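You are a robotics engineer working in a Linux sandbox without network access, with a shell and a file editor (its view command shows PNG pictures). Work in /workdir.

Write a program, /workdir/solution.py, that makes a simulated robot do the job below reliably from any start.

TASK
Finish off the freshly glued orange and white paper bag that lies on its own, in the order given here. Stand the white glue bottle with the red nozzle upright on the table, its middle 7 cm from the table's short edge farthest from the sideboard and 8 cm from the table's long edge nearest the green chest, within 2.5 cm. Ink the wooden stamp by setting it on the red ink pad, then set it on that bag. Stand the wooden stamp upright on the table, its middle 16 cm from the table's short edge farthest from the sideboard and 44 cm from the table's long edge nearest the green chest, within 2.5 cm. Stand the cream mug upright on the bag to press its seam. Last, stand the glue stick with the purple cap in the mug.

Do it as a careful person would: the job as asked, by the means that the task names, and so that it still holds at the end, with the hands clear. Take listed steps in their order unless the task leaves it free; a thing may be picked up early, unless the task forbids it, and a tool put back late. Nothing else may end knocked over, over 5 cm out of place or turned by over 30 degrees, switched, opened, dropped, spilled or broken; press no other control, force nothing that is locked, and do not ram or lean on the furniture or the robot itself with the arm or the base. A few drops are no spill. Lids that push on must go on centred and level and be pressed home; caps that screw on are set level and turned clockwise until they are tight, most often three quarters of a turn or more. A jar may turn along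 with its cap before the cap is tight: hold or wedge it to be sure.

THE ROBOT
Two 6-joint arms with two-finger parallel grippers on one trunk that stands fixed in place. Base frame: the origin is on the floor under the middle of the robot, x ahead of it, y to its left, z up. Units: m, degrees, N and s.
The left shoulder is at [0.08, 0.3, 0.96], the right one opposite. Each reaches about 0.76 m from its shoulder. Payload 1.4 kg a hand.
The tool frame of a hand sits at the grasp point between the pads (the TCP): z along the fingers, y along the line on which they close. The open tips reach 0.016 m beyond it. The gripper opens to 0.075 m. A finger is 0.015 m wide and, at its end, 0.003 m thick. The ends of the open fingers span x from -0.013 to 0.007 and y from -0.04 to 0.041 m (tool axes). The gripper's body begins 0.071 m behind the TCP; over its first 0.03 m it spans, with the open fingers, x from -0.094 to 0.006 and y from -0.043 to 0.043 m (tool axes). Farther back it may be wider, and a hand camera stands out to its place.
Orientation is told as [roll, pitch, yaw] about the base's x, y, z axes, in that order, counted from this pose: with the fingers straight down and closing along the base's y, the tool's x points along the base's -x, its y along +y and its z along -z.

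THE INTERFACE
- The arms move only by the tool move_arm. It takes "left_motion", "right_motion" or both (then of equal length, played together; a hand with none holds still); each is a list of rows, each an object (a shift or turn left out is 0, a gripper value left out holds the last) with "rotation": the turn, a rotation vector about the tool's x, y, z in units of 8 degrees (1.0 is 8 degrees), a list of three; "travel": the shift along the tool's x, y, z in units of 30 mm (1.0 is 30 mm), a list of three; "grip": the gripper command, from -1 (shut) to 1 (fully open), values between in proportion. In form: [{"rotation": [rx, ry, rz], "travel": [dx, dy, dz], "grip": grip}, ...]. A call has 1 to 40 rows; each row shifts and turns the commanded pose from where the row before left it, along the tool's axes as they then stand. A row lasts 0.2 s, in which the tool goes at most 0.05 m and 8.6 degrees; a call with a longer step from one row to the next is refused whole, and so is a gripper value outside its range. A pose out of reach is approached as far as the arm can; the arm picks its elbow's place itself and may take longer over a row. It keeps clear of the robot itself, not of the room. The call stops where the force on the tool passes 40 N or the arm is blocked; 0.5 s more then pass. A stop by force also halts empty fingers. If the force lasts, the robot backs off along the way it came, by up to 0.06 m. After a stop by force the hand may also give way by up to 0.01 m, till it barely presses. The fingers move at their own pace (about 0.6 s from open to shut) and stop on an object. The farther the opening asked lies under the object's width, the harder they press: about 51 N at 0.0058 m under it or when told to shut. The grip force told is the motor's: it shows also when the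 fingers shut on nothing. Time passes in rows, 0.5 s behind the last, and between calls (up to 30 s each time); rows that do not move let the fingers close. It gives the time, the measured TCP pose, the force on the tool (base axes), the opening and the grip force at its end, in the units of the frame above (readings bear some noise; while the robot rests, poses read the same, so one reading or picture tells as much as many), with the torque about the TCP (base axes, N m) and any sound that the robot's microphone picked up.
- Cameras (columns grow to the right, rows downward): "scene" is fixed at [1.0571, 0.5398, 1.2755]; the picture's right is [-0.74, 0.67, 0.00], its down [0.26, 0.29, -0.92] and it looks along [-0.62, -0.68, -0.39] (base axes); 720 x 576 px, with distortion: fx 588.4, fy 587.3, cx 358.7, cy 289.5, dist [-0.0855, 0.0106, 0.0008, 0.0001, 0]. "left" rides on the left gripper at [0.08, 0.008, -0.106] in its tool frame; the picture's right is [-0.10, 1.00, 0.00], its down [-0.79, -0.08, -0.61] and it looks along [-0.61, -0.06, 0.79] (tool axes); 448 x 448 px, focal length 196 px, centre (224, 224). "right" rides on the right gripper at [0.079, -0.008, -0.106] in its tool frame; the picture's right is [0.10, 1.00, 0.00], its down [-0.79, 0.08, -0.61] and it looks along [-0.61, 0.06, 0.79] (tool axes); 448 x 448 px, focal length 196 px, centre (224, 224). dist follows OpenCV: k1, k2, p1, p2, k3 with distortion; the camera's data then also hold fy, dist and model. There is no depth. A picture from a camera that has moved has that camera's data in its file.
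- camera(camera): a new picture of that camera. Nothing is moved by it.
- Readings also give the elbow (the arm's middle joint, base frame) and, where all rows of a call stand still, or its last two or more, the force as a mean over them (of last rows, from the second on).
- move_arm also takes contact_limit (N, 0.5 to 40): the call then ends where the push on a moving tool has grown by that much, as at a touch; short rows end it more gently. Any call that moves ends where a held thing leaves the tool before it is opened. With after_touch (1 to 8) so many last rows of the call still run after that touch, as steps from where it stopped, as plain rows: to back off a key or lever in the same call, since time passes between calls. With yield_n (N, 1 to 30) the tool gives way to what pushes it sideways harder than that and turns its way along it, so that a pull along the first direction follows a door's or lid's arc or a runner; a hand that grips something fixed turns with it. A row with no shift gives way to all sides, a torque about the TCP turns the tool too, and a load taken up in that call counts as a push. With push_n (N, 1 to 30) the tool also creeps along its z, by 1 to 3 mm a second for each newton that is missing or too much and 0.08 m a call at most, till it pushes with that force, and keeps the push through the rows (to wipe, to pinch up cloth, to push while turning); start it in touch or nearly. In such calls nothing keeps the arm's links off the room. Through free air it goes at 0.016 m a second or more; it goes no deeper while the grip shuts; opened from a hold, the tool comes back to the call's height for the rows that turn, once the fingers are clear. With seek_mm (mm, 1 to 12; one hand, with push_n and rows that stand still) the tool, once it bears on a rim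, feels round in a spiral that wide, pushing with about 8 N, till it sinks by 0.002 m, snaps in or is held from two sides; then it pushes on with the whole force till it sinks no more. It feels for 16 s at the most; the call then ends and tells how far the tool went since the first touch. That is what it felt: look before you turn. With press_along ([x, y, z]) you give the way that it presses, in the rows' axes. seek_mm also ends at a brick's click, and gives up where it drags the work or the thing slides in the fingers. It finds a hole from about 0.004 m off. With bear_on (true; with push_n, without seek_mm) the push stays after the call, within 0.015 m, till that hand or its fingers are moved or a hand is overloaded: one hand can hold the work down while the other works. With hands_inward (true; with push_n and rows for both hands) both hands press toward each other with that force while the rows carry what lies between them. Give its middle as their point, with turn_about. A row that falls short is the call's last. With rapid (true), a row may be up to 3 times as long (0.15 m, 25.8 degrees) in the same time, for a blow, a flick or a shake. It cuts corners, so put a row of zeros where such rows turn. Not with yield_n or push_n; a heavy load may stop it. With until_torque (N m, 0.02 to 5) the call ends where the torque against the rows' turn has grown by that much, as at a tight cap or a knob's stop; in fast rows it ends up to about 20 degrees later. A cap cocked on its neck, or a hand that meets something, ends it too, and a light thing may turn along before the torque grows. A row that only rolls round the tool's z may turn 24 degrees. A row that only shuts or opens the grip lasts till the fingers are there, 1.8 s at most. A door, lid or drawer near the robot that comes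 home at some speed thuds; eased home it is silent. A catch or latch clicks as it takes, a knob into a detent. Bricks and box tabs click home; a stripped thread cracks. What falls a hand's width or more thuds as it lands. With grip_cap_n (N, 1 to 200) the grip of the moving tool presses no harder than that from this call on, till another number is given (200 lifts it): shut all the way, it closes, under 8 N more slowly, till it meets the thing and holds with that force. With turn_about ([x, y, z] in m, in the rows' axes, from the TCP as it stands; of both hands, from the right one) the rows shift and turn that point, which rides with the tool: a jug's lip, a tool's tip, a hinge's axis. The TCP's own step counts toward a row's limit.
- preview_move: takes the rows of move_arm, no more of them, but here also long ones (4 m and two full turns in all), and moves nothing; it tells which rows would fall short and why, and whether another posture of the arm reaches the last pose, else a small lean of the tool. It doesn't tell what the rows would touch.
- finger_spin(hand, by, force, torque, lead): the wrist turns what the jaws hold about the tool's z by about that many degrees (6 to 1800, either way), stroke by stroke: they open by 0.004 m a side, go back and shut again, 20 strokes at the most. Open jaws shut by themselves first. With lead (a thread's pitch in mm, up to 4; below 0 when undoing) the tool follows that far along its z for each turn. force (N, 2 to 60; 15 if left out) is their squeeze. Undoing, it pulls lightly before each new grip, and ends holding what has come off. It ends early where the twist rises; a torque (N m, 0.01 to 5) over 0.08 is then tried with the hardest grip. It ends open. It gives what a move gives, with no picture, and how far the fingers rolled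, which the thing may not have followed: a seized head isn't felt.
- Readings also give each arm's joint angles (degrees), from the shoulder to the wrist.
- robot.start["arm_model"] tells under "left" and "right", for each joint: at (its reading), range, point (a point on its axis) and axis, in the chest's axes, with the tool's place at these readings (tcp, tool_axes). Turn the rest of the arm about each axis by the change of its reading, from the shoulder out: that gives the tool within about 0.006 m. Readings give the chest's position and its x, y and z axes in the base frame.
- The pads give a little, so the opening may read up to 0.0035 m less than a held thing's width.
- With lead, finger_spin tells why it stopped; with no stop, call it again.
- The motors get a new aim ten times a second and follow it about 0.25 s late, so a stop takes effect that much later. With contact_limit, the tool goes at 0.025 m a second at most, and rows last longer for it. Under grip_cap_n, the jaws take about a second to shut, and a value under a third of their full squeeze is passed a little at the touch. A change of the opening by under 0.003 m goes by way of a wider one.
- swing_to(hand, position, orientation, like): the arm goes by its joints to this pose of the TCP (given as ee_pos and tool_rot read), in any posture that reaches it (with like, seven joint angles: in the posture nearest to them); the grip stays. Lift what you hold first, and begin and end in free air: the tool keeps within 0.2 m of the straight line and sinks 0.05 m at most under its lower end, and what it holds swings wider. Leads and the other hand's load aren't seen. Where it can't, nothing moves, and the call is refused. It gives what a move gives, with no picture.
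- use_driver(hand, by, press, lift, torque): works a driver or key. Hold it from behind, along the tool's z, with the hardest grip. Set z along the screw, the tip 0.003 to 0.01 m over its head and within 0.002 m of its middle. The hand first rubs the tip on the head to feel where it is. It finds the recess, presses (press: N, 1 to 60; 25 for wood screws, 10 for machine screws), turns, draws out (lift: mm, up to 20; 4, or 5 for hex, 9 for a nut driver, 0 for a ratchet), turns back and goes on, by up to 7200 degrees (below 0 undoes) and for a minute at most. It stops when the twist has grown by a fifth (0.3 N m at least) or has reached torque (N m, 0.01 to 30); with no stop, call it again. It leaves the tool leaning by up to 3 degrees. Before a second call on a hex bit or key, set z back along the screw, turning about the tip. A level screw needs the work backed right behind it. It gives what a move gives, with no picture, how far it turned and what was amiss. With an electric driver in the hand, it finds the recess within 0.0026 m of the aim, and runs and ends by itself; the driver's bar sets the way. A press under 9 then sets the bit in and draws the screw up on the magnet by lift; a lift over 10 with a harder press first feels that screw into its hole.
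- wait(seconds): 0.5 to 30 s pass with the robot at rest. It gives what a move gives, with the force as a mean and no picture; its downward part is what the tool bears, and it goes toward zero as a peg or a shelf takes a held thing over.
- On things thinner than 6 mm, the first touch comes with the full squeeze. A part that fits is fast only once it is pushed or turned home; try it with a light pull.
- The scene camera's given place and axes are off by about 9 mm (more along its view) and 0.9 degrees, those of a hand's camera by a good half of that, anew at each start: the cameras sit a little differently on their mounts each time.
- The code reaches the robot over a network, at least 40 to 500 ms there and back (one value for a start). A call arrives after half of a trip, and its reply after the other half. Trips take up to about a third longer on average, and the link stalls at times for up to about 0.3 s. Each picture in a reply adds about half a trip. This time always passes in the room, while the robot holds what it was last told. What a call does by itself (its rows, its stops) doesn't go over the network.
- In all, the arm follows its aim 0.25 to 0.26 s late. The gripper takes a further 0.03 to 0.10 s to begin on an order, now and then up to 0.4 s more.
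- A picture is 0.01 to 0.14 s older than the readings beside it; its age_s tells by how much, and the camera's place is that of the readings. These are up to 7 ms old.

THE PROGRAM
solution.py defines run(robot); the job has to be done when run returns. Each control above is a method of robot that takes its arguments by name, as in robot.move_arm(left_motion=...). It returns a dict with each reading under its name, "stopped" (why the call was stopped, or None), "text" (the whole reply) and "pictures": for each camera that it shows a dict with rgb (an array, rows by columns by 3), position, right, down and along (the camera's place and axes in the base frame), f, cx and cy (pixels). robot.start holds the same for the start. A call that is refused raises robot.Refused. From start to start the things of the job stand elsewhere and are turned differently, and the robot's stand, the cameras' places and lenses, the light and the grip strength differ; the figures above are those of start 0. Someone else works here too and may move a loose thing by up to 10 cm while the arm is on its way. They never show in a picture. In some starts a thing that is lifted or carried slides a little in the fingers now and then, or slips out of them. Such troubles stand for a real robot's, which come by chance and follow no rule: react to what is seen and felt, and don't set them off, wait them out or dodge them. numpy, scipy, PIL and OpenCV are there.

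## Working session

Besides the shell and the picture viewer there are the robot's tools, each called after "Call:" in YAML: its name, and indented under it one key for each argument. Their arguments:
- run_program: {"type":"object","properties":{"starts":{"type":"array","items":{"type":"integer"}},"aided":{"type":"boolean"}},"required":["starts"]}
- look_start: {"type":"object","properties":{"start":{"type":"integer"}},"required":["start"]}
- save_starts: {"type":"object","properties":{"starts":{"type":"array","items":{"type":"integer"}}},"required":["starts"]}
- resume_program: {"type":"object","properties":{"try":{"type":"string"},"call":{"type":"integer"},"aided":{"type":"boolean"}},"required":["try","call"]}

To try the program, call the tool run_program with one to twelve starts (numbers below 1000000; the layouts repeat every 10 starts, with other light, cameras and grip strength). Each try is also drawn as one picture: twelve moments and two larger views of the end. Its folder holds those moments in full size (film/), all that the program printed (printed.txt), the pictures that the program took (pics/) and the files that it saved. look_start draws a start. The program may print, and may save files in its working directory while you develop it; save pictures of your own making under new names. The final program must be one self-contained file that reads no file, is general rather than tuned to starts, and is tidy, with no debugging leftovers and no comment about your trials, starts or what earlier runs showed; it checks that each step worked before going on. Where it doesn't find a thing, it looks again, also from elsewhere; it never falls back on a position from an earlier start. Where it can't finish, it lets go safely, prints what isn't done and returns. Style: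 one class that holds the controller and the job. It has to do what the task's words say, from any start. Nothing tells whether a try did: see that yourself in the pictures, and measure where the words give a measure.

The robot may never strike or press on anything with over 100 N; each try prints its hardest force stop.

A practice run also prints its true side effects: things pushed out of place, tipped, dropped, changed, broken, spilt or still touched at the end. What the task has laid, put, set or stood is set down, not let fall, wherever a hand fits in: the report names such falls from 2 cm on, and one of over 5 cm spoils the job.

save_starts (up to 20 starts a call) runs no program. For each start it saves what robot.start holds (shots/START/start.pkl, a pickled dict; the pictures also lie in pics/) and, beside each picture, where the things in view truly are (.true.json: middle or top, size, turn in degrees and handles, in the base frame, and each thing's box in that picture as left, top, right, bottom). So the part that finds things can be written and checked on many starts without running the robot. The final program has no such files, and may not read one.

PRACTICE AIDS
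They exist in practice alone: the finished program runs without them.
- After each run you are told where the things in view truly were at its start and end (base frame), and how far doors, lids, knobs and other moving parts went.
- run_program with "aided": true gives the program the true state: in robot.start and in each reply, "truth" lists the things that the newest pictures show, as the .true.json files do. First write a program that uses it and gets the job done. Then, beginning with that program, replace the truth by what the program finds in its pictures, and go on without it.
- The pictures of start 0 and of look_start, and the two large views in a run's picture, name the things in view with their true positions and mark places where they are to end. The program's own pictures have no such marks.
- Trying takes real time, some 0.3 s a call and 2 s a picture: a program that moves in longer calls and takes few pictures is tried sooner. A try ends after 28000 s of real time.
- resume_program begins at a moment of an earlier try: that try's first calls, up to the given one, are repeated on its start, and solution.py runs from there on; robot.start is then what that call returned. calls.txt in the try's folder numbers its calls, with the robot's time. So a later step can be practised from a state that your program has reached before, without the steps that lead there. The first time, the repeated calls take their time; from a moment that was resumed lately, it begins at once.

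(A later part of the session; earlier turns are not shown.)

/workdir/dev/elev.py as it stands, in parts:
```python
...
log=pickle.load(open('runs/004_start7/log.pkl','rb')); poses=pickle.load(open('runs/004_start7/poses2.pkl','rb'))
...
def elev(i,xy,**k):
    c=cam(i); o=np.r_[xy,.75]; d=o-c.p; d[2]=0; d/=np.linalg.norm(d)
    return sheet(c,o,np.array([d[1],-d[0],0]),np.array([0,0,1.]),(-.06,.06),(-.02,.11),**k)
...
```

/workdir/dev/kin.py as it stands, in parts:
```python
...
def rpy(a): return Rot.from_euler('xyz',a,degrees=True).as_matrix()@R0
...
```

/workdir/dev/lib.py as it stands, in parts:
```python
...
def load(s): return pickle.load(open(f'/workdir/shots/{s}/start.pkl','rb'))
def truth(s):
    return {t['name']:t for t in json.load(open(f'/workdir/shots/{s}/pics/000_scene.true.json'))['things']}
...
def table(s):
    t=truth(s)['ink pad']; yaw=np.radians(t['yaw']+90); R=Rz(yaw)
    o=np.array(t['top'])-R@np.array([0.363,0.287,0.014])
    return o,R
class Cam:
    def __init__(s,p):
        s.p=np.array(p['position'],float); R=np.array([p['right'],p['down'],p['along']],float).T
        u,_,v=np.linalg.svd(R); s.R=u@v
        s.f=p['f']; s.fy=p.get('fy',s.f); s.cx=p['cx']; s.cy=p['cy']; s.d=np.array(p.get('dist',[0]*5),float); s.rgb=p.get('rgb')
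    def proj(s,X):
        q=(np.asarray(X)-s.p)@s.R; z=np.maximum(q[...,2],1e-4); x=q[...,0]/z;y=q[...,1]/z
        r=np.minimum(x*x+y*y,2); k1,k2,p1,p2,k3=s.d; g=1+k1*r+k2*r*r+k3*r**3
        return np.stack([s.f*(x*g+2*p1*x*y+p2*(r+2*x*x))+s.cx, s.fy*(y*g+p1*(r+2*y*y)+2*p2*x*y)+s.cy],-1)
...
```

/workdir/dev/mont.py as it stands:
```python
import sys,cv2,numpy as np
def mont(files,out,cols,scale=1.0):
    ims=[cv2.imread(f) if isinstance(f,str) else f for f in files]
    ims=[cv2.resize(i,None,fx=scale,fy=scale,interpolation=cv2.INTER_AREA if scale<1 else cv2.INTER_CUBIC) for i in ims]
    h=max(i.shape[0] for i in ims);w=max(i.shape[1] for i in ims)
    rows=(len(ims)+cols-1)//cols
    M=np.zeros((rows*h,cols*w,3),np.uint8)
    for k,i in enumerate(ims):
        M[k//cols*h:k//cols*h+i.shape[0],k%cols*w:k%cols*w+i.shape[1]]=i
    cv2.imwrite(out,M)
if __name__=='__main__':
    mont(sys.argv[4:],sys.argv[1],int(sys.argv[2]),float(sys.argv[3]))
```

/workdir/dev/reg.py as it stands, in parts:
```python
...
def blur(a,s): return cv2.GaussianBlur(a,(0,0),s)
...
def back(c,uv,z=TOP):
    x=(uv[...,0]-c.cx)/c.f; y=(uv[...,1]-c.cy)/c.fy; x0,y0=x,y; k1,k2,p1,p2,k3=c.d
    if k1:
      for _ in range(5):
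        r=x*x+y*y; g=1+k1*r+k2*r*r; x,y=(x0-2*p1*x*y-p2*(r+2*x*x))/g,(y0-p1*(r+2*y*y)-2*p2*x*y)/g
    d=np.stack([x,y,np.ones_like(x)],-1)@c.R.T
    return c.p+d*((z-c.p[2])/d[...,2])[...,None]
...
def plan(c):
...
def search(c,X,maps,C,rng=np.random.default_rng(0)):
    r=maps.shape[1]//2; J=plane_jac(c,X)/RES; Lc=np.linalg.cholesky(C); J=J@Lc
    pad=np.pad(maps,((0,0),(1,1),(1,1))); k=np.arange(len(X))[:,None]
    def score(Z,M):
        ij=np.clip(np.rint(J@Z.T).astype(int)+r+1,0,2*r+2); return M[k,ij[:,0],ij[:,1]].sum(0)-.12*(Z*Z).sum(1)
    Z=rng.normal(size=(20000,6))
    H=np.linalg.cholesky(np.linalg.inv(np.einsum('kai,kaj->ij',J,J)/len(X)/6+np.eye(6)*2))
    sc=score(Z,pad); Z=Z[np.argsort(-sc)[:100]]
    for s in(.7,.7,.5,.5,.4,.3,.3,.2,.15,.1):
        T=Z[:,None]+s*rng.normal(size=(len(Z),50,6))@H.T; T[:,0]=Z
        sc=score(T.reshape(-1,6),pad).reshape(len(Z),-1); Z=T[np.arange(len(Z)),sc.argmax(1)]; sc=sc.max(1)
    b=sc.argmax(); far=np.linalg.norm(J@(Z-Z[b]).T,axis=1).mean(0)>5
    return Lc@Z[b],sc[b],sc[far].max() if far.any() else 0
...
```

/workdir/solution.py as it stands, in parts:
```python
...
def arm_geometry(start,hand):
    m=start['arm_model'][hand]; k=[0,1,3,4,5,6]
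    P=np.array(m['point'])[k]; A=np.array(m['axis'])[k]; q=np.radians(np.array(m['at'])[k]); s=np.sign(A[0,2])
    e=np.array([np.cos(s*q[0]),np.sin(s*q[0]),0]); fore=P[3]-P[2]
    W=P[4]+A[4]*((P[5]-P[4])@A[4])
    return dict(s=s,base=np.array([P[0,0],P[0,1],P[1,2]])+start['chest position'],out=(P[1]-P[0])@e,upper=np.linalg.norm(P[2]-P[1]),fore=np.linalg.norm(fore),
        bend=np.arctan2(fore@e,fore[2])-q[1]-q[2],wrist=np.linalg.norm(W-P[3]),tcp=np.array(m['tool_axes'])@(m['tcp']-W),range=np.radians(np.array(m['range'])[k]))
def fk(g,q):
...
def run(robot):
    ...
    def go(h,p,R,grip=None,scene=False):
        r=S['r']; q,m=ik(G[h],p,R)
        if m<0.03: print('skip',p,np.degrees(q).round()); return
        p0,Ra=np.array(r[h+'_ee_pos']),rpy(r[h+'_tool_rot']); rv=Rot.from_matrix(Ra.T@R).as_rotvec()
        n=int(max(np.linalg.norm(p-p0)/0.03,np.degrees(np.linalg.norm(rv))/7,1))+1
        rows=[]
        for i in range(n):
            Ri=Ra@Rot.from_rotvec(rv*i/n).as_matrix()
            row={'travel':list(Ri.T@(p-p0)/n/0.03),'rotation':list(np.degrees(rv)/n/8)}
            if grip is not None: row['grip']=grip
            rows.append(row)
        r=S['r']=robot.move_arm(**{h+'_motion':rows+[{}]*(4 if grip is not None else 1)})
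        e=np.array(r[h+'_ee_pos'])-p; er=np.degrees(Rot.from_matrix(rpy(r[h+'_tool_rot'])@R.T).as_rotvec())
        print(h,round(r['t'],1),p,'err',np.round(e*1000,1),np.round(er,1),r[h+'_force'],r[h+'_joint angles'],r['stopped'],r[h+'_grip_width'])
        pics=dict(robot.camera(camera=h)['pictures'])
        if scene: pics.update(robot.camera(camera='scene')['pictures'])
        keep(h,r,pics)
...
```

View /workdir/dev/a.png

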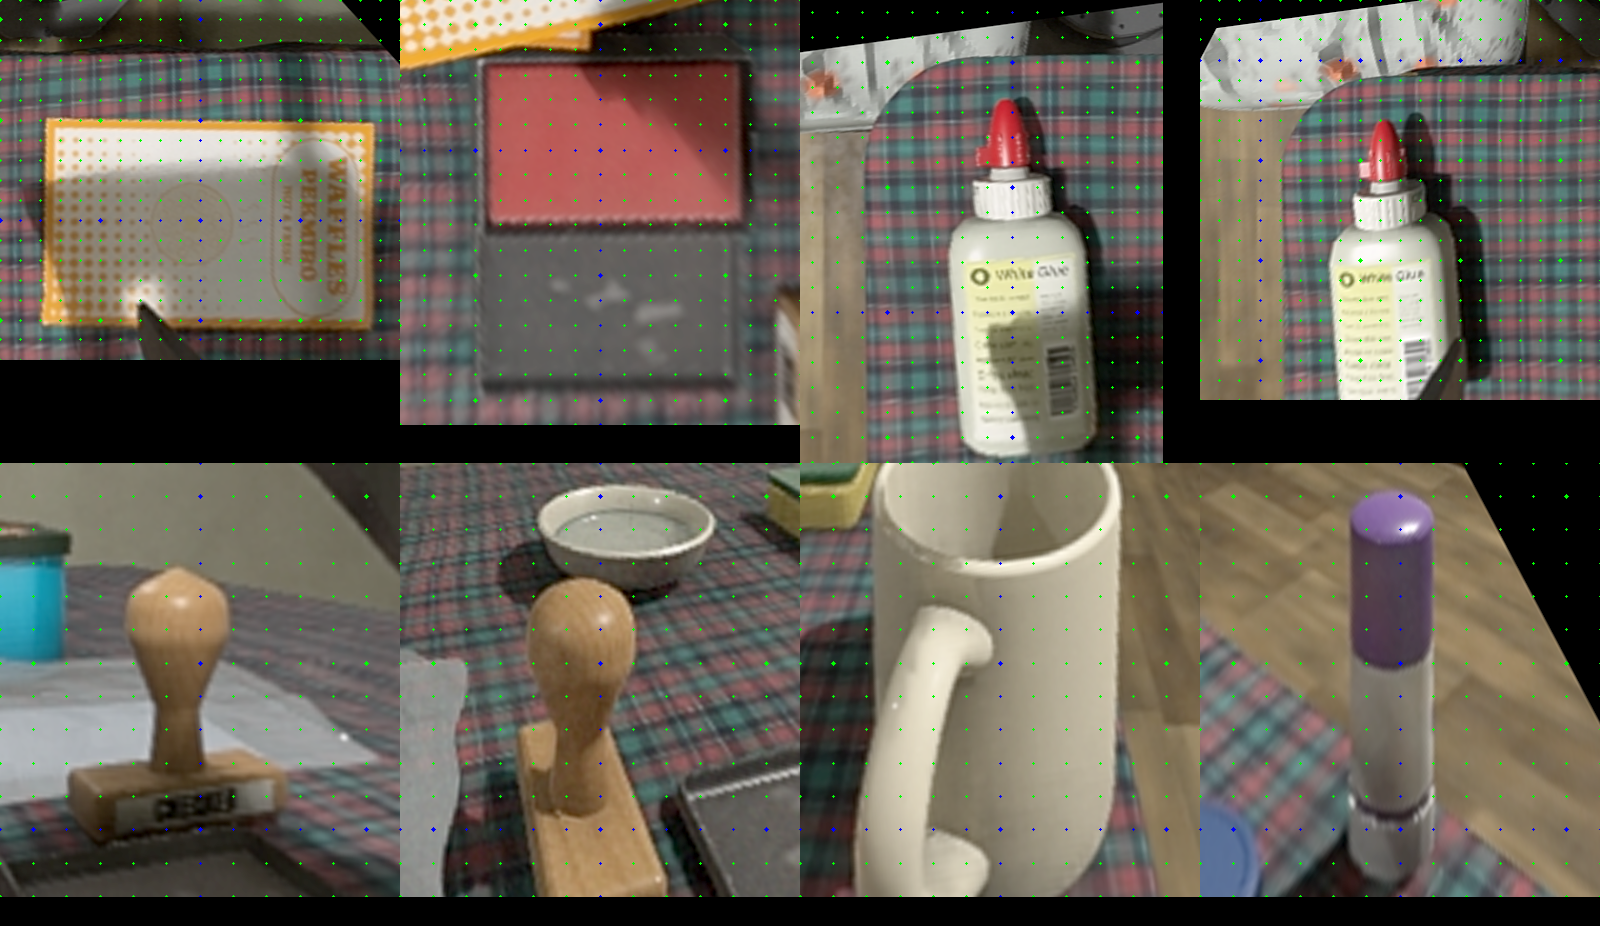

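```bash
cd /workdir
python3 - <<'E'
import sys; sys.path.insert(0,'dev')
from lib import *; from mont import mont
np.set_printoptions(precision=2,suppress=True,linewidth=200)
S={k:[] for k in('cap','stickbody','wood','mug','pad','orange','white','floor','wall','nozzle','bottle')}
for s in range(20):
    st=load(s); T=truth(s); im=cv2.GaussianBlur(st['pictures']['scene']['rgb'].astype(np.float32),(0,0),.7)+6
    f=np.stack([np.log(im[...,0]/im[...,1]),np.log(im[...,1]/im[...,2]),im.max(-1)-6],-1)
    def box(n,x0,x1,y0,y1):
        l,t,r,b=T[n]['box']; return f[int(t+(b-t)*y0):int(t+(b-t)*y1)+1,int(l+(r-l)*x0):int(l+(r-l)*x1)+1].reshape(-1,3)
    S['cap'].append(box('glue stick',.3,.7,.05,.35)); S['stickbody'].append(box('glue stick',.3,.7,.55,.9)); S['wood'].append(box('rubber stamp',.42,.58,.05,.6)); S['mug'].append(box('mug',.35,.65,.1,.85))
    if 'box' in T['folded bag blank']:
        b=box('folded bag blank',.1,.9,.1,.9); S['orange'].append(b[b[:,1]>.5]); b=box('folded bag blank',.4,.6,.4,.6); S['white'].append(b)
    b=box('glue bottle',0,1,0,1); S['nozzle'].append(b[b[:,0]>.9]); S['bottle'].append(box('glue bottle',.4,.6,.4,.8))
    c=Cam(st['pictures']['scene']); u,v=c.proj(T['ink pad']['top']).astype(int); S['pad'].append(f[v-3:v+3,u-8:u+8].reshape(-1,3))
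    print(s,*[f"{k}{np.median(S[k][-1],0)}" for k in('cap','wood','mug','white')]) if s%2 else 0
for s in(3,7,9,13,17):
    im=cv2.GaussianBlur(load(s)['pictures']['right']['rgb'].astype(np.float32),(0,0),.7)+6; f=np.stack([np.log(im[...,0]/im[...,1]),np.log(im[...,1]/im[...,2]),im.max(-1)-6],-1)
    S['floor'].append(f[150:200,30:100].reshape(-1,3)); S['wall'].append(f[410:,380:].reshape(-1,3))
for k,v in S.items():
    v=np.concatenate(v); print(k,*[np.percentile(v[:,i],[2,10,50,90,98]) for i in range(3)])
E
```

```text
1 cap[  0.34  -0.59 107.19] wood[  0.3    0.43 123.42] mug[  0.05   0.17 163.69] white[  0.04   0.1  223.28]
3 cap[ 0.32 -0.5  63.97] wood[  0.3    0.49 112.51] mug[ 0.05  0.27 82.46] white[  0.02   0.11 222.67]
5 cap[ 0.33 -0.43 56.41] wood[ 0.29  0.45 84.24] mug[  0.08   0.21 107.44] white[  0.04   0.1  164.68]
7 cap[ 0.36 -0.44 54.13] wood[  0.34   0.52 106.86] mug[ 0.1   0.33 90.11] white[  0.07   0.18 120.77]
9 cap[  0.36  -0.61 105.77] wood[  0.32   0.43 123.75] mug[  0.07   0.15 149.23] white[  0.06   0.07 208.88]
11 cap[  0.3   -0.57 119.42] wood[  0.29   0.46 128.29] mug[  0.03   0.17 179.4 ] white[  0.03   0.1  242.07]
13 cap[ 0.31 -0.38 57.1 ] wood[ 0.35  0.51 98.9 ] mug[ 0.08  0.24 93.23] white[  0.07   0.16 156.04]
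15 cap[ 0.4  -0.44 62.47] wood[  0.37   0.5  145.58] mug[  0.13   0.3  126.12] white[  0.1    0.17 175.59]
17 cap[ 0.39 -0.48 40.41] wood[ 0.34  0.54 60.68] mug[ 0.09  0.25 79.77] white[  0.08   0.14 113.69]
19 cap[ 0.32 -0.5  59.88] wood[ 0.26  0.46 76.27] mug[ 0.04  0.21 98.75] white[  0.02   0.12 127.09]
cap [0.21 0.29 0.35 0.4  0.43] [-0.63 -0.6  -0.48 -0.33 -0.17] [ 38.95  44.53  70.74 141.38 163.48]
stickbody [-0.02  0.    0.05  0.11  0.19] [-0.22 -0.04  0.08  0.18  0.22] [ 53.5   76.9  128.62 198.9  224.3 ]
wood [0.18 0.25 0.31 0.4  0.43] [0.22 0.37 0.47 0.59 0.66] [ 55.51  66.25 108.58 179.44 210.31]
mug [0.02 0.04 0.09 0.13 0.15] [0.14 0.16 0.26 0.35 0.39] [ 68.34  76.96 113.02 178.45 216.63]
pad [0.17 0.49 0.63 0.78 0.82] [-0.01  0.01  0.04  0.09  0.1 ] [ 54.66 149.04 171.22 204.34 229.83]
orange [0.22 0.27 0.34 0.47 0.56] [0.5  0.52 0.62 0.92 1.23] [ 32.36  59.88 116.47 220.02 240.15]
white [-0.01  0.01  0.06  0.1   0.14] [0.01 0.04 0.12 0.21 0.28] [ 99.27 116.01 187.4  233.56 254.22]
floor [0.11 0.13 0.17 0.22 0.25] [0.25 0.28 0.32 0.36 0.39] [ 83.61  90.69 113.76 151.37 171.28]
wall [-0.02 -0.01  0.03  0.09  0.1 ] [0.16 0.17 0.19 0.21 0.21] [ 64.25  69.19  91.99 109.17 112.07]Traceback (most recent call last):
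  File "<stdin>", line 20, in <module>
    return _quantile_unchecked(
        a, q, axis, out, overwrite_input, method, keepdims, weights)
    return _ureduce(a,
                    func=_quantile_ureduce_func,
    ...<5 lines>...
                    overwrite_input=overwrite_input,
                    method=method)
    r = func(a, **kwargs)
    result = _quantile(arr,
                       quantiles=q,
    ...<2 lines>...
                       out=out,
                       weights=wgt)
    slices_having_nans = np.isnan(arr[-1, ...])
                                  ~~~^^^^^^^^^
IndexError: index -1 is out of bounds for axis 0 with size 0
```

```bash
cd /workdir; python3 - <<'E'
import sys; sys.path.insert(0,'dev')
from reg import *
np.set_printoptions(precision=4,suppress=True,linewidth=200)
# finger outline back-projected in tool axes, averaged over hands of two runs
for run in('004_start7','004_start16'):
  log=pickle.load(open(f'runs/{run}/log.pkl','rb'))
  for i in(12,31):
    d=log[i]; h=d['tag']; c=Cam(d['pictures'][h]); p=np.array(d[h+'_ee_pos']); R=rpy(d[h+'_tool_rot'])
    c.p=R.T@(c.p-p); c.R=R.T@c.R
    g=blur(c.rgb.astype(np.float32),.5); b=np.log((g[...,1]+6)); 
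    rows=[]
    for side,(u0,u1) in((-1,(20,222)),(1,(226,430))):
        pts=[]
        for v in range(190,305):
            bg=np.median(g[v,215:235],0); m=(g[v,u0:u1,1]<bg[1]*.72)|((g[v,u0:u1,0]-g[v,u0:u1,1])>bg[0]-bg[1]+5)
            k=np.nonzero(m)[0]
            if len(k)>=2 and v>200:
                runs=np.split(k,np.nonzero(np.diff(k)>3)[0]+1); k=max(runs,key=len)
                pts.append((v+.5,u0+k[0],u0+k[-1]+1))
        pts=np.array(pts); out=np.c_[pts[:,1 if side<0 else 2],pts[:,0]]; inn=np.c_[pts[:,2 if side<0 else 1],pts[:,0]]
        ray=lambda uv:np.c_[(uv-224)/c.f,np.ones(len(uv))]@c.R.T
        r=ray(out); O=c.p+r*((.003-c.p[0])/r[:,0])[:,None]; r=ray(inn); I=c.p+r*((side*.0375-c.p[1])/r[:,1])[:,None]
        print(run,h,side,'cam',c.p,'top',pts[0]); print('   out y,z',(O[::13,1:]*1000).round().astype(int).tolist()); print('   in x,z',(I[::13][:,[0,2]]*1000).round().astype(int).tolist())
# beam
def tri(obs):
    A=np.zeros((3,3));b=np.zeros(3)
    for s,uv in obs:
        c=Cam(load(s)['pictures']['scene']); d=back(c,np.array(uv,float))-c.p; d/=np.linalg.norm(d); M=np.eye(3)-np.outer(d,d); A+=M;b+=M@c.p
    return np.linalg.solve(A,b)
print('front right top',tri([(0,(357,235)),(5,(344,253)),(2,(182,277)),(10,(67,272))]),'bottom',tri([(0,(357,261)),(5,(344,283)),(2,(182,304)),(10,(70,307))]))
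print('front left top',tri([(9,(389,228)),(2,(557,227)),(11,(305,288)),(3,(530,243))]),'bottom',tri([(9,(389,254)),(2,(557,250)),(11,(305,316)),(3,(530,272))]))
E
```

```text
004_start7 right -1 cam [ 0.0788 -0.008  -0.1061] top [201.5 170.  173. ]
   out y,z [[-39, 14], [-43, -3], [-46, -17], [-51, -28], [-55, -38], [-59, -47], [-60, -54], [-60, -60]]
   in x,z [[2, 16], [-12, 19], [-18, 10], [-25, 4], [-31, -5], [-35, -13], [-40, -21], [-42, -30]]
004_start7 right 1 cam [ 0.0788 -0.008  -0.1061] top [201.5 346.  430. ]
   out y,z [[192, 51], [171, 27], [154, 7], [48, -18], [53, -28], [57, -37], [60, -46], [63, -53]]
   in x,z [[48, -48], [42, -47], [53, -69], [-17, 2], [-23, -5], [-28, -13], [-34, -20], [-38, -28]]
004_start7 left -1 cam [ 0.0802  0.0076 -0.1062] top [201.5  20.   58. ]
   out y,z [[-195, 54], [-173, 29], [-155, 10], [-53, -16], [-58, -26], [-62, -36], [-65, -44], [-68, -51]]
   in x,z [[58, -63], [56, -66], [53, -67], [-14, 1], [-22, -4], [-28, -12], [-34, -19], [-41, -25]]
004_start7 left 1 cam [ 0.0802  0.0076 -0.1062] top [201.5 278.  284. ]
   out y,z [[44, 16], [47, -1], [50, -15], [55, -27], [59, -37], [63, -46], [65, -53], [66, -60]]
   in x,z [[8, 9], [-3, 8], [-8, 0], [-15, -5], [-20, -13], [-25, -20], [-30, -27], [-34, -34]]
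004_start16 right -1 cam [ 0.0792 -0.0082 -0.1061] top [201.5 155.  166. ]
   out y,z [[-49, 13], [-52, -4], [-58, -18], [-62, -29], [-66, -39], [-69, -47], [-69, -55], [-69, -61]]
   in x,z [[13, -2], [5, -5], [0, -12], [-6, -17], [-11, -24], [-13, -32], [-17, -37], [-21, -43]]
004_start16 right 1 cam [ 0.0792 -0.0082 -0.1061] top [201.5 313.  430. ]
   out y,z [[194, 51], [172, 27], [46, -5], [51, -17], [55, -28], [59, -37], [63, -45], [65, -53]]
   in x,z [[36, -28], [55, -65], [-17, 18], [-23, 10], [-30, 1], [-36, -7], [-40, -16], [-45, -23]]
004_start16 left -1 cam [ 0.0805  0.0077 -0.1063] top [201.5  20.   70. ]
   out y,z [[-195, 55], [-173, 30], [-54, -2], [-53, -16], [-52, -27], [-56, -36], [-59, -44], [-62, -52]]
   in x,z [[57, -60], [55, -64], [-13, 16], [-20, 7], [-26, -1], [-32, -9], [-37, -16], [-43, -24]]
004_start16 left 1 cam [ 0.0805  0.0077 -0.1063] top [202.5 278.  282. ]
   out y,z [[42, 14], [45, -2], [49, -16], [53, -28], [57, -38], [61, -47], [62, -54], [62, -60]]
   in x,z [[8, 8], [-5, 10], [-10, 2], [-18, -4], [-21, -14], [-25, -21], [-30, -28], [-34, -35]]
front right top [ 0.1754 -0.4253  0.8592] bottom [ 0.1717 -0.4293  0.7975]
front left top [0.1621 0.4331 0.8537] bottom [0.152  0.4476 0.7903]
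```

```bash
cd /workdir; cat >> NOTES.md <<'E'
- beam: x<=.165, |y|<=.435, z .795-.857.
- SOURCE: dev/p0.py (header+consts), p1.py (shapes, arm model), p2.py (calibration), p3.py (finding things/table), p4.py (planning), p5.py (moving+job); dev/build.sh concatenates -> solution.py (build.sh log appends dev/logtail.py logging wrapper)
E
cat > dev/p0.py <<'E'
"""Finishes the glued paper bag: bottle up, stamp inked and used, mug on the bag, stick in the mug.

The arms' readings and the cameras' places are only roughly true, so the robot first calibrates
itself by matching the tablecloth between the hand cameras and the scene camera. Things are found
by fitting their shapes to the pictures. Every step is a planned pick and place that is looked at
before, during and after, and is repeated if it did not hold.

Poses are 4 x 4 matrices in the base frame, lengths are in metres and angles in radians.
"""
import itertools
from types import SimpleNamespace as Record

import cv2
import numpy as np
from scipy.spatial import cKDTree
from scipy.spatial.transform import Rotation

HANDS = ("left", "right")
JOINTS = [0, 1, 3, 4, 5, 6]  # the third of the seven readings belongs to no joint
UP = np.array([0.0, 0.0, 1.0])
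FULL_OPENING = 0.075
BEAM = np.array([[-0.05, -0.44, 0.79], [0.168, 0.44, 0.86]])  # the bar that carries the shoulders

TABLE_TOP = 0.75
EDGE_ROUNDING = 0.005  # the cloth curves out of sight this far inside the table's edge
BOTTLE_PLACE = (0.08, 0.07)  # from the long edge by the chest, from the short edge
STAMP_PLACE = (0.44, 0.16)
MUG_FLOOR = 0.008

# Pictures are matched in a plan view: their projection on this grid in the table's plane.
CELL = 0.002
GRID = np.stack(np.meshgrid(np.arange(0.1, 1.0, CELL), np.arange(-0.75, 0.75, CELL), [TABLE_TOP],
                            indexing="ij"), -1)[:, :, 0].astype(np.float32)

# Expected size of the errors that the calibration estimates.
SCENE_SPREAD = [0.007] * 3 + [0.011] * 3  # the scene camera's shift and turn
ARM_SPREAD = [0.025] * 6 + [0.002, 0.003, 0.012, 0.01] + [0.002] * 3 + [0.006] * 3  # offsets, sag, tool
VIEW_SPREAD = np.array([0.0012] * 3 + [0.005] * 3)  # what the arm's model leaves unexplained


class BagFinisher:
    """The controller and the job."""

    def __init__(self, robot):
        self.robot = robot
        self.reading = dict(robot.start)
        self.random = np.random.default_rng(0)
        self.arms = {hand: self.build_arm(hand) for hand in HANDS}
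        self.things = self.build_things()
        self.error_spread = np.array(SCENE_SPREAD + 2 * ARM_SPREAD)
        self.error = np.zeros(len(self.error_spread))
        self.error_covariance = np.diag(self.error_spread ** 2)
        self.scenes = []  # scene pictures, oldest first
        self.matched = []  # hand pictures that the calibration rests on
        self.reference = None  # the scene pictures' plan view
        self.table = None  # pose of the table's corner
        self.cloth = None  # grid cells seen to be bare cloth
        self.clutter = np.zeros((0, 3))  # points on whatever else stands on the table

    # ------------------------------------------------------------------ geometry

    @staticmethod
    def pose(position=(0, 0, 0), turn=(0, 0, 0), axes=None):
        """Poses from positions and either rotation vectors or matrices."""
        if axes is None:
            turn = np.asarray(turn, float)
            axes = Rotation.from_rotvec(turn.reshape(-1, 3)).as_matrix().reshape(turn.shape + (3,))
        position = np.asarray(position, float)
        pose = np.zeros(np.broadcast_shapes(position.shape[:-1], axes.shape[:-2]) + (4, 4))
        pose[..., :3, :3], pose[..., :3, 3], pose[..., 3, 3] = axes, position, 1
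        return pose

    @staticmethod
    def apply(pose, points):
        return points @ np.swapaxes(pose[..., :3, :3], -1, -2) + pose[..., None, :3, 3]

    @staticmethod
    def shifted(pose, shift):
        pose = pose.copy()
        pose[..., :3, 3] += shift
        return pose

    @staticmethod
    def displaced(pose, change):
        """The pose shifted by change[:3] and turned about its own origin by change[3:]."""
        pose = pose.copy()
        pose[:3, :3] = Rotation.from_rotvec(change[3:]).as_matrix() @ pose[:3, :3]
        pose[:3, 3] += change[:3]
        return pose

    @staticmethod
    def difference(target, pose):
        """The change that displaces pose to target."""
        turn = Rotation.from_matrix(target[:3, :3] @ pose[:3, :3].T).as_rotvec()
        return np.r_[target[:3, 3] - pose[:3, 3], turn]

    @staticmethod
    def point_motion(points, centre):
        """How points move with a small shift and a small turn about centre (n x 3 x 6)."""
        turning = np.cross(np.eye(3), (points - centre)[:, None]).transpose(0, 2, 1)
        return np.concatenate([np.broadcast_to(np.eye(3), turning.shape), turning], 2)

    @staticmethod
    def blur(image, sigma):
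        return cv2.GaussianBlur(image.astype(np.float32), (0, 0), sigma)

    @staticmethod
    def sample(image, pixels):
        """The image at these pixel places (rows x columns x 2), zero outside it."""
        pixels = np.clip(pixels - 0.5, -9, 2000).astype(np.float32)
        return cv2.remap(image, pixels[..., 0], pixels[..., 1], cv2.INTER_LINEAR)

E
cat > dev/p1.py <<'E'
    # ------------------------------------------------------------------ the things' shapes

    @staticmethod
    def lathe(colour, profile, half=(1, 1), squareness=2, sides=24):
        """A convex part: rings at the profile's (height, radius), stretched by half."""
        angle = (np.arange(sides) + 0.5) * 2 * np.pi / sides
        ring = np.c_[np.cos(angle), np.sin(angle)]
        ring = np.sign(ring) * np.abs(ring) ** (2 / squareness) * half
        rings = np.array([np.c_[ring * radius, np.full(sides, z)] for z, radius in profile])
        return Record(colour=colour, rings=rings, corners=rings.reshape(-1, 3))

    def build_thing(self, name, parts, key, rests):
        """key is the point searched for first; rests are the (turn, height) in which it can lie."""
        surface, probes = [], []
        for part in parts:
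            for low, high in zip(part.rings, part.rings[1:]):
                steps = int(np.linalg.norm(high - low, axis=1).max() / 0.003) + 2
                surface.append(np.linspace(low, high, steps).reshape(-1, 3))
            middle = (part.corners.min(0) + part.corners.max(0)) / 2
            outer = part.rings[np.ptp(part.rings, axis=1).any(1)]
            rings = np.linspace(outer[0], outer[-1], 3)[:, ::max(outer.shape[1] // 6, 1)]
            weight = np.sqrt(np.prod(np.sort(np.ptp(part.corners, axis=0))[1:]))
            probes.append((part.colour, middle + 0.7 * (rings.reshape(-1, 3) - middle), weight))
        surface = np.concatenate(surface)
        surface = surface[np.unique(np.rint(surface / 0.003), axis=0, return_index=True)[1]]
        rests = [self.pose((0, 0, height), np.radians(turn)) for turn, height in rests]
        return Record(name=name, parts=parts, surface=surface, probes=probes, key=np.array(key),
                      middle=(surface.min(0) + surface.max(0)) / 2, rests=rests, pose=None, held=False)

    def build_things(self):
        """Each thing's origin is in the middle of its foot, with z along its upright axis."""
        lathe, upright = self.lathe, ((0, 0, 0), 0)
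        bottle = [
            lathe("white", [(0, 0), (0, 0.86), (0.005, 1), (0.076, 1), (0.083, 0.86), (0.088, 0.55)],
                  (0.0265, 0.015), 3.2, 36),
            lathe("white", [(0.088, 0.015), (0.103, 0.015), (0.103, 0)]),
            lathe("red", [(0.108, 0.0085), (0.12, 0.0075), (0.133, 0.004), (0.135, 0.002)], sides=12)]
        stamp = [
            lathe("wood", [(0.003, 0), (0.003, 1), (0.018, 1), (0.018, 0)], (0.031, 0.013), 10, 36),
            lathe("wood", [(0.018, 0.008), (0.036, 0.0065)], sides=12),
            lathe("wood", [(0.036, 0.0065), (0.05, 0.0125), (0.058, 0.0155), (0.065, 0.016),
                           (0.072, 0.0125), (0.078, 0.002)])]
        mug = [lathe("cream", [(0, 0), (0, 0.036), (0.005, 0.039), (0.095, 0.039), (0.095, 0.0345),
                               (MUG_FLOOR, 0.0345), (MUG_FLOOR, 0)], sides=64)]
        bow = np.array([(0.039, 0, 0.074), (0.058, 0, 0.076), (0.071, 0, 0.06), (0.067, 0, 0.04),
                        (0.054, 0, 0.027), (0.039, 0, 0.022)])
        for start, end in zip(bow, bow[1:]):
            tube = lathe("cream", [(0, 0.006), (np.linalg.norm(end - start), 0.006)], sides=12)
            place = self.pose(start, (0, np.arctan2(*(end - start)[::2]), 0))
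            mug.append(Record(colour="cream", rings=self.apply(place, tube.rings),
                              corners=self.apply(place, tube.corners)))
        stick = [lathe("white", [(0, 0), (0, 0.0122), (0.057, 0.0122)]),
                 lathe("purple", [(0.057, 0.012), (0.094, 0.012), (0.097, 0.009), (0.097, 0)])]
        pad = [lathe("ink", [(0, 1), (0, 1), (0, 0)], (0.048, 0.029), 60)]
        bag = [lathe("paper", [(0, 1), (0, 1), (0, 0)], (0.0815, 0.0515), 200)]
        things = [
            self.build_thing("glue stick", stick, (0, 0, 0.078), [upright, ((90, 0, 0), 0.012)]),
            self.build_thing("glue bottle", bottle, (0, 0, 0.118),
                             [upright, ((90, 0, 0), 0.015), ((0, 90, 0), 0.0265)]),
            self.build_thing("stamp", stamp, (0, 0, 0.06),
                             [upright, ((87, 0, 0), 0.013), ((0, 104, 0), 0.032)]),
            self.build_thing("mug", mug, (0, 0, 0.06), [upright, ((90, 0, 0), 0.039)]),
            self.build_thing("ink pad", pad, (0, 0, 0), [((0, 0, 0), 0.014)]),
            self.build_thing("bag", bag, (0, 0, 0), [((0, 0, 0), 0.002)])]
        return {thing.name: thing for thing in things}

    # ------------------------------------------------------------------ the arms' model

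    def build_arm(self, hand):
        model = self.reading["arm_model"][hand]
        points, axes = np.array(model["point"])[JOINTS], np.array(model["axis"])[JOINTS]
        angles, sense = np.radians(model["at"])[JOINTS], np.sign(axes[0, 2])
        outward = np.array([np.cos(sense * angles[0]), np.sin(sense * angles[0]), 0])
        forearm = points[3] - points[2]
        wrist = points[4] + axes[4] * ((points[5] - points[4]) @ axes[4])
        tool = self.read_pose(hand)
        first = len(SCENE_SPREAD) + len(ARM_SPREAD) * HANDS.index(hand)
        mount = np.linalg.inv(tool) @ self.camera_pose(self.reading["pictures"][hand])
        return Record(
            hand=hand, sense=sense, limits=np.radians(model["range"])[JOINTS],
            base=np.r_[points[0, :2], points[1, 2]] + self.reading["chest position"],
            shoulder=(points[1] - points[0]) @ outward, upper=np.linalg.norm(points[2] - points[1]),
            fore=np.linalg.norm(forearm), wrist=np.linalg.norm(wrist - points[3]),
            kink=np.arctan2(forearm @ outward, forearm[2]) - angles[1] - angles[2],
            tcp=np.array(model["tool_axes"]) @ (model["tcp"] - wrist),
            errors=np.arange(first, first + len(ARM_SPREAD)), given_mount=mount, mount=mount,
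            command=tool, residual=(np.zeros(3), np.zeros(6)), load=None, grasp=None)

    def read_pose(self, hand):
        turn = Rotation.from_euler("xyz", self.reading[hand + "_tool_rot"], degrees=True)
        return self.pose(self.reading[hand + "_ee_pos"], axes=turn.as_matrix() * [-1, 1, -1])

    def opening(self, arm):
        return self.reading[arm.hand + "_grip_width"]

    def chain(self, arm, angles):
        """For joint angles (... x 6): a point on and the direction of each axis, and the tool's pose."""
        swing, roll, spin = (arm.sense * angles[..., i, None] for i in (0, 4, 5))
        outward = np.concatenate([np.cos(swing), np.sin(swing), 0 * swing], -1)
        across = np.cross(UP, outward)
        slopes = np.cumsum(angles[..., 1:4], -1)

        def along(slope):
            return np.sin(slope)[..., None] * outward + np.cos(slope)[..., None] * UP

        shoulder = arm.base + arm.shoulder * outward
        elbow = shoulder + arm.upper * along(slopes[..., 0])
        bend = elbow + arm.fore * along(slopes[..., 1] + arm.kink)
        wrist = bend + arm.wrist * along(slopes[..., 2])
        hinge = along(slopes[..., 2] + np.pi / 2)
        roll = roll - arm.sense * np.pi / 2
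        z = np.cos(roll) * along(slopes[..., 2]) - np.sin(roll) * across
        x = np.cos(spin) * hinge + np.sin(spin) * np.cross(z, hinge)
        axes = np.stack([x, np.cross(z, x), z], -1)
        points = np.stack([arm.base + 0 * wrist, shoulder, elbow, bend, wrist, wrist], -2)
        directions = np.stack([UP + 0 * z, across, across, across, hinge, z], -2)
        return points, directions, self.pose(wrist + axes @ arm.tcp, axes=axes)

    @staticmethod
    def solve(arm, poses):
        """Joint angles for tool poses, and how far they stay from any limit (below 0: out of reach)."""
        x, z = poses[..., :3, 0], poses[..., :3, 2]
        wrist = poses[..., :3, 3] - poses[..., :3, :3] @ arm.tcp - arm.base
        swing = np.arctan2(wrist[..., 1], wrist[..., 0])
        cos, sin = np.cos(swing), np.sin(swing)
        slope = np.arctan2(z[..., 0] * cos + z[..., 1] * sin, z[..., 2]) % (2 * np.pi)
        roll = np.pi / 2 - arm.sense * np.arcsin(np.clip(z[..., 1] * cos - z[..., 0] * sin, -1, 1))
        hinge = np.stack([np.cos(slope) * cos, np.cos(slope) * sin, -np.sin(slope)], -1)
        spin = arm.sense * np.arctan2((np.cross(hinge, x) * z).sum(-1), (hinge * x).sum(-1))
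        out = np.hypot(wrist[..., 0], wrist[..., 1]) - arm.shoulder - arm.wrist * np.sin(slope)
        height = wrist[..., 2] - arm.wrist * np.cos(slope)
        stretch = (out ** 2 + height ** 2 - arm.upper ** 2 - arm.fore ** 2) / (2 * arm.upper * arm.fore)
        fold = np.arccos(np.clip(stretch, -1, 1))
        lean = np.arctan2(out, height) - np.arctan2(arm.fore * np.sin(fold), arm.upper + arm.fore * np.cos(fold))
        elbow = fold - arm.kink
        angles = np.stack([arm.sense * swing, lean, elbow, slope - lean - elbow, roll, spin], -1)
        slack = np.minimum(angles - arm.limits[:, 0], arm.limits[:, 1] - angles).min(-1)
        return angles, np.minimum(slack, (fold - 0.25) / 2.5)

    def error_effects(self, arm, read):
        """How each of the arm's errors displaces the tool from where it is read (6 x errors)."""
        points, directions, _ = self.chain(arm, self.solve(arm, read)[0])
        twists = np.c_[np.cross(directions, read[:3, 3] - points), directions]
        masses = [(1.4, points[1:3].mean(0)), (1.0, points[2:4].mean(0)), (0.8, points[4]),
                  (0.8, points[4] + 0.07 * directions[5])]
        sag = [twists[joint] * sum(np.cross(place - points[joint], -9.8 * mass * UP) @ directions[joint]
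                                   for mass, place in masses[joint - 1:]) for joint in range(1, 5)]
        return np.c_[twists.T, np.array(sag).T, np.kron(np.eye(2), read[:3, :3])]

    def tool_error(self, arm, read):
        """The calibrated error, with what the last picture showed beyond it if that was taken nearby."""
        place, residual = arm.residual
        nearness = np.exp(-(np.linalg.norm(read[:3, 3] - place) / 0.15) ** 2)
        return self.error_effects(arm, read) @ self.error[arm.errors] + nearness * residual

    def tool(self, arm):
        """Where the tool truly is."""
        read = self.read_pose(arm.hand)
        return self.displaced(read, self.tool_error(arm, read))

    def as_read(self, arm, pose):
        """What the arm reads when its tool truly is at pose."""
        read = pose
        for _ in range(2):
            read = self.displaced(pose, -self.tool_error(arm, read))
        return read

    @staticmethod
    def gripper_parts(opening):
        """The gripper as convex parts in the tool frame; only the fingers' outlines are exact."""
        def finger(side, colour, *sections):
            corners = [(x, side * (opening / 2 + y), z) for z, back, thick, back_thick in sections
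                       for x, y in ((0.003, 0), (0.003, thick), (back, 0), (back, back_thick))]
            return Record(colour=colour, corners=np.array(corners))

        def block(*spans):
            return Record(colour=None, corners=np.array(list(itertools.product(*spans))))

        tip, waist, root = (0.016, -0.002, 0.0028, 0.0025), (-0.04, -0.041, 0.022, 0.008), (-0.062, -0.09, 0.029, 0.02)
        return ([finger(side, "steel", tip, waist) for side in (-1, 1)]
                + [finger(side, None, waist, root) for side in (-1, 1)]
                + [block((0.003, -0.09), (-0.052, 0.052), (-0.056, -0.09)),
                   block((-0.012, -0.07), (-0.03, 0.03), (-0.09, -0.15))])

    @staticmethod
    def hand_spheres(opening):
        """Spheres (x, y, z, radius) in the tool frame that fill the fingers, body and camera."""
        spheres = []
        for z in (0.014, 0.009, 0.004, -0.002, -0.009, -0.017, -0.026, -0.037, -0.05):
            radius = np.interp(-z, (-0.016, 0.05), (0.0015, 0.013))
            back = np.interp(-z, (-0.016, 0, 0.037, 0.05), (-0.006, -0.014, -0.045, -0.08))
            count = int((0.005 - back - 2 * radius) / max(1.4 * radius, 0.004)) + 2
            for x, side in itertools.product(np.linspace(back + radius, 0.005 - radius, count), (-1, 1)):
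                spheres.append((x, side * (opening / 2 + radius), z, radius))
        spheres += [(x, y, -0.074, 0.022) for x in np.linspace(-0.078, -0.012, 4)
                    for y in np.linspace(-0.04, 0.04, 5)]
        spheres += [(-0.044, 0, z, 0.036) for z in (-0.1, -0.125, -0.15, -0.175)]
        spheres += [(x, 0, -0.108, 0.012) for x in (0, 0.02, 0.04, 0.06)]
        return np.array(spheres + [(0.085, 0, -0.109, 0.023), (-0.08, 0, -0.1, 0.028)])

    def arm_spheres(self, arm, poses, opening):
        """Centres (poses x spheres x 3) and radii of spheres that fill the hand and the forearm."""
        hand = self.hand_spheres(opening)
        points, directions, _ = self.chain(arm, self.solve(arm, poses)[0])
        links = np.linspace(points[:, 3], points[:, 2], 6, axis=1)
        motor = points[:, 4:5] - 0.06 * directions[:, 4:5]
        centres = np.concatenate([self.apply(poses, hand[:, :3]), links, motor], 1)
        return centres, np.r_[hand[:, 3], np.full(7, 0.047)]

E
cat > dev/p2.py <<'E'
    # ------------------------------------------------------------------ pictures

    def camera_pose(self, picture):
        left, _, right = np.linalg.svd(np.array([picture[key] for key in ("right", "down", "along")]).T)
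        return self.pose(picture["position"], axes=left @ right)

    def make_view(self, name, picture):
        """A picture with its lens, the pose at which it was read and the pixels free of the robot."""
        arm = self.arms.get(name)
        view = Record(arm=arm, rgb=np.asarray(picture["rgb"]), read=self.camera_pose(picture), colours={},
                      focal=np.array([picture["f"], picture.get("fy", picture["f"])]),
                      centre=np.array([picture["cx"], picture["cy"]]),
                      distortion=np.array(picture.get("dist", np.zeros(5))), change=self.error[:6].copy())
        if arm:
            view.read = view.read @ np.linalg.inv(arm.given_mount)
            view.effects = self.error_effects(arm, view.read)
            view.change, view.opening = view.effects @ self.error[arm.errors], self.opening(arm)
        self.place_view(view)
        robot = np.zeros(view.rgb.shape[:2], np.uint8)
        for other in self.arms.values():
            if other is arm:
                robot |= cv2.dilate(self.silhouette(view, self.gripper_parts(view.opening), view.origin),
                                    np.ones((7, 7) if self.matched else (21, 21)))
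                continue
            centres, radii = self.arm_spheres(other, self.tool(other)[None], self.opening(other))
            for pixel, depth, radius in zip(*self.project(view, centres[0]), radii):
                if depth > 0.06:
                    cv2.circle(robot, np.int32(pixel).tolist(), int(view.focal[0] * (radius + 0.006) / depth), 1, -1)
        view.free = (1 - robot).astype(np.float32)
        return view

    def place_view(self, view):
        view.origin = self.displaced(view.read, view.change)
        view.pose = view.origin @ view.arm.mount if view.arm else view.origin

    def take_view(self, name):
        """A new picture; once the robot is calibrated, it refines the calibration too."""
        view = self.make_view(name, self.robot.camera(camera=name)["pictures"][name])
        if not view.arm:
            self.scenes = self.scenes[:2] + [view]
        elif self.matched:
            self.locate_view(view)
        return view

    @staticmethod
    def distort(view, flat):
        k1, k2, p1, p2, k3 = view.distortion
        x, y = flat[..., 0], flat[..., 1]
        r = np.minimum(x * x + y * y, 2)
        gain = 1 + r * (k1 + r * (k2 + r * k3))
        return np.stack([x * gain + 2 * p1 * x * y + p2 * (r + 2 * x * x),
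                         y * gain + 2 * p2 * x * y + p1 * (r + 2 * y * y)], -1)

    def project(self, view, points):
        """Pixels and depths of points; points behind the camera land far outside the picture."""
        local = (points - view.pose[:3, 3].astype(points.dtype)) @ view.pose[:3, :3].astype(points.dtype)
        depth = local[..., 2]
        flat = np.where(depth[..., None] > 0.005, local[..., :2] / np.maximum(depth, 0.005)[..., None], 20)
        return (self.distort(view, flat) if view.distortion.any() else flat) * view.focal + view.centre, depth

    def on_table(self, view, pixels):
        """Where the rays through pixels meet the table's plane."""
        flat = seen = (pixels - view.centre) / view.focal
        for _ in range(4 * view.distortion.any()):
            flat = flat + seen - self.distort(view, flat)
        rays = np.c_[flat, np.ones(len(flat))] @ view.pose[:3, :3].T
        return view.pose[:3, 3] + rays * (TABLE_TOP - view.pose[2, 3]) / rays[:, 2:]

    def plane_motion(self, view, points):
        """How points seen on the table's plane move as the view is displaced (n x 2 x 6)."""
        rays = points - view.pose[:3, 3]
        onto_plane = np.eye(3) - rays[:, :, None] * UP / rays[:, 2, None, None]
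        return (onto_plane @ self.point_motion(points, view.origin[:3, 3]))[:, :2]

    def silhouette(self, view, parts, pose):
        mask = np.zeros(view.rgb.shape[:2], np.uint8)
        for part in parts:
            pixels, depth = self.project(view, self.apply(pose, part.corners))
            if (depth > 0.005).sum() > 2:
                corners = np.int32(np.clip(pixels[depth > 0.005] - 0.5, -2000, 2000) * 8)
                cv2.fillConvexPoly(mask, cv2.convexHull(corners), 1, shift=3)
        return mask

    # ------------------------------------------------------------------ calibration

    def plan_view(self, view):
        """The picture laid on the table's plane: where cloth and other things are, and the check pattern."""
        pixels, depth = self.project(view, GRID)
        image = self.sample(self.blur(view.rgb, 0.6), pixels)
        footprint = depth ** 2 / (view.focal[0] * (view.pose[2, 3] - TABLE_TOP))
        seen = cv2.erode(np.uint8((self.sample(view.free, pixels) > 0.99) & (footprint < 0.009)), np.ones((3, 3))) > 0
        light = image.sum(-1) + 12
        redness, warmth = (image[..., 0] - image[..., 1]) / light, (image[..., 1] - image[..., 2]) / light
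        plain = seen & (np.abs(warmth + 0.01) < 0.05) & (light < 480) & (np.abs(redness - 0.03) < 0.25)
        checked = (self.blur(plain & (redness < -0.025), 6) > 0.05) & (self.blur(plain & (redness > 0.05), 6) > 0.05)
        cloth = cv2.morphologyEx(np.uint8(plain & checked), cv2.MORPH_CLOSE, np.ones((3, 3))).astype(np.float32)
        other = seen & ~plain & (light > 90) & (cloth == 0)
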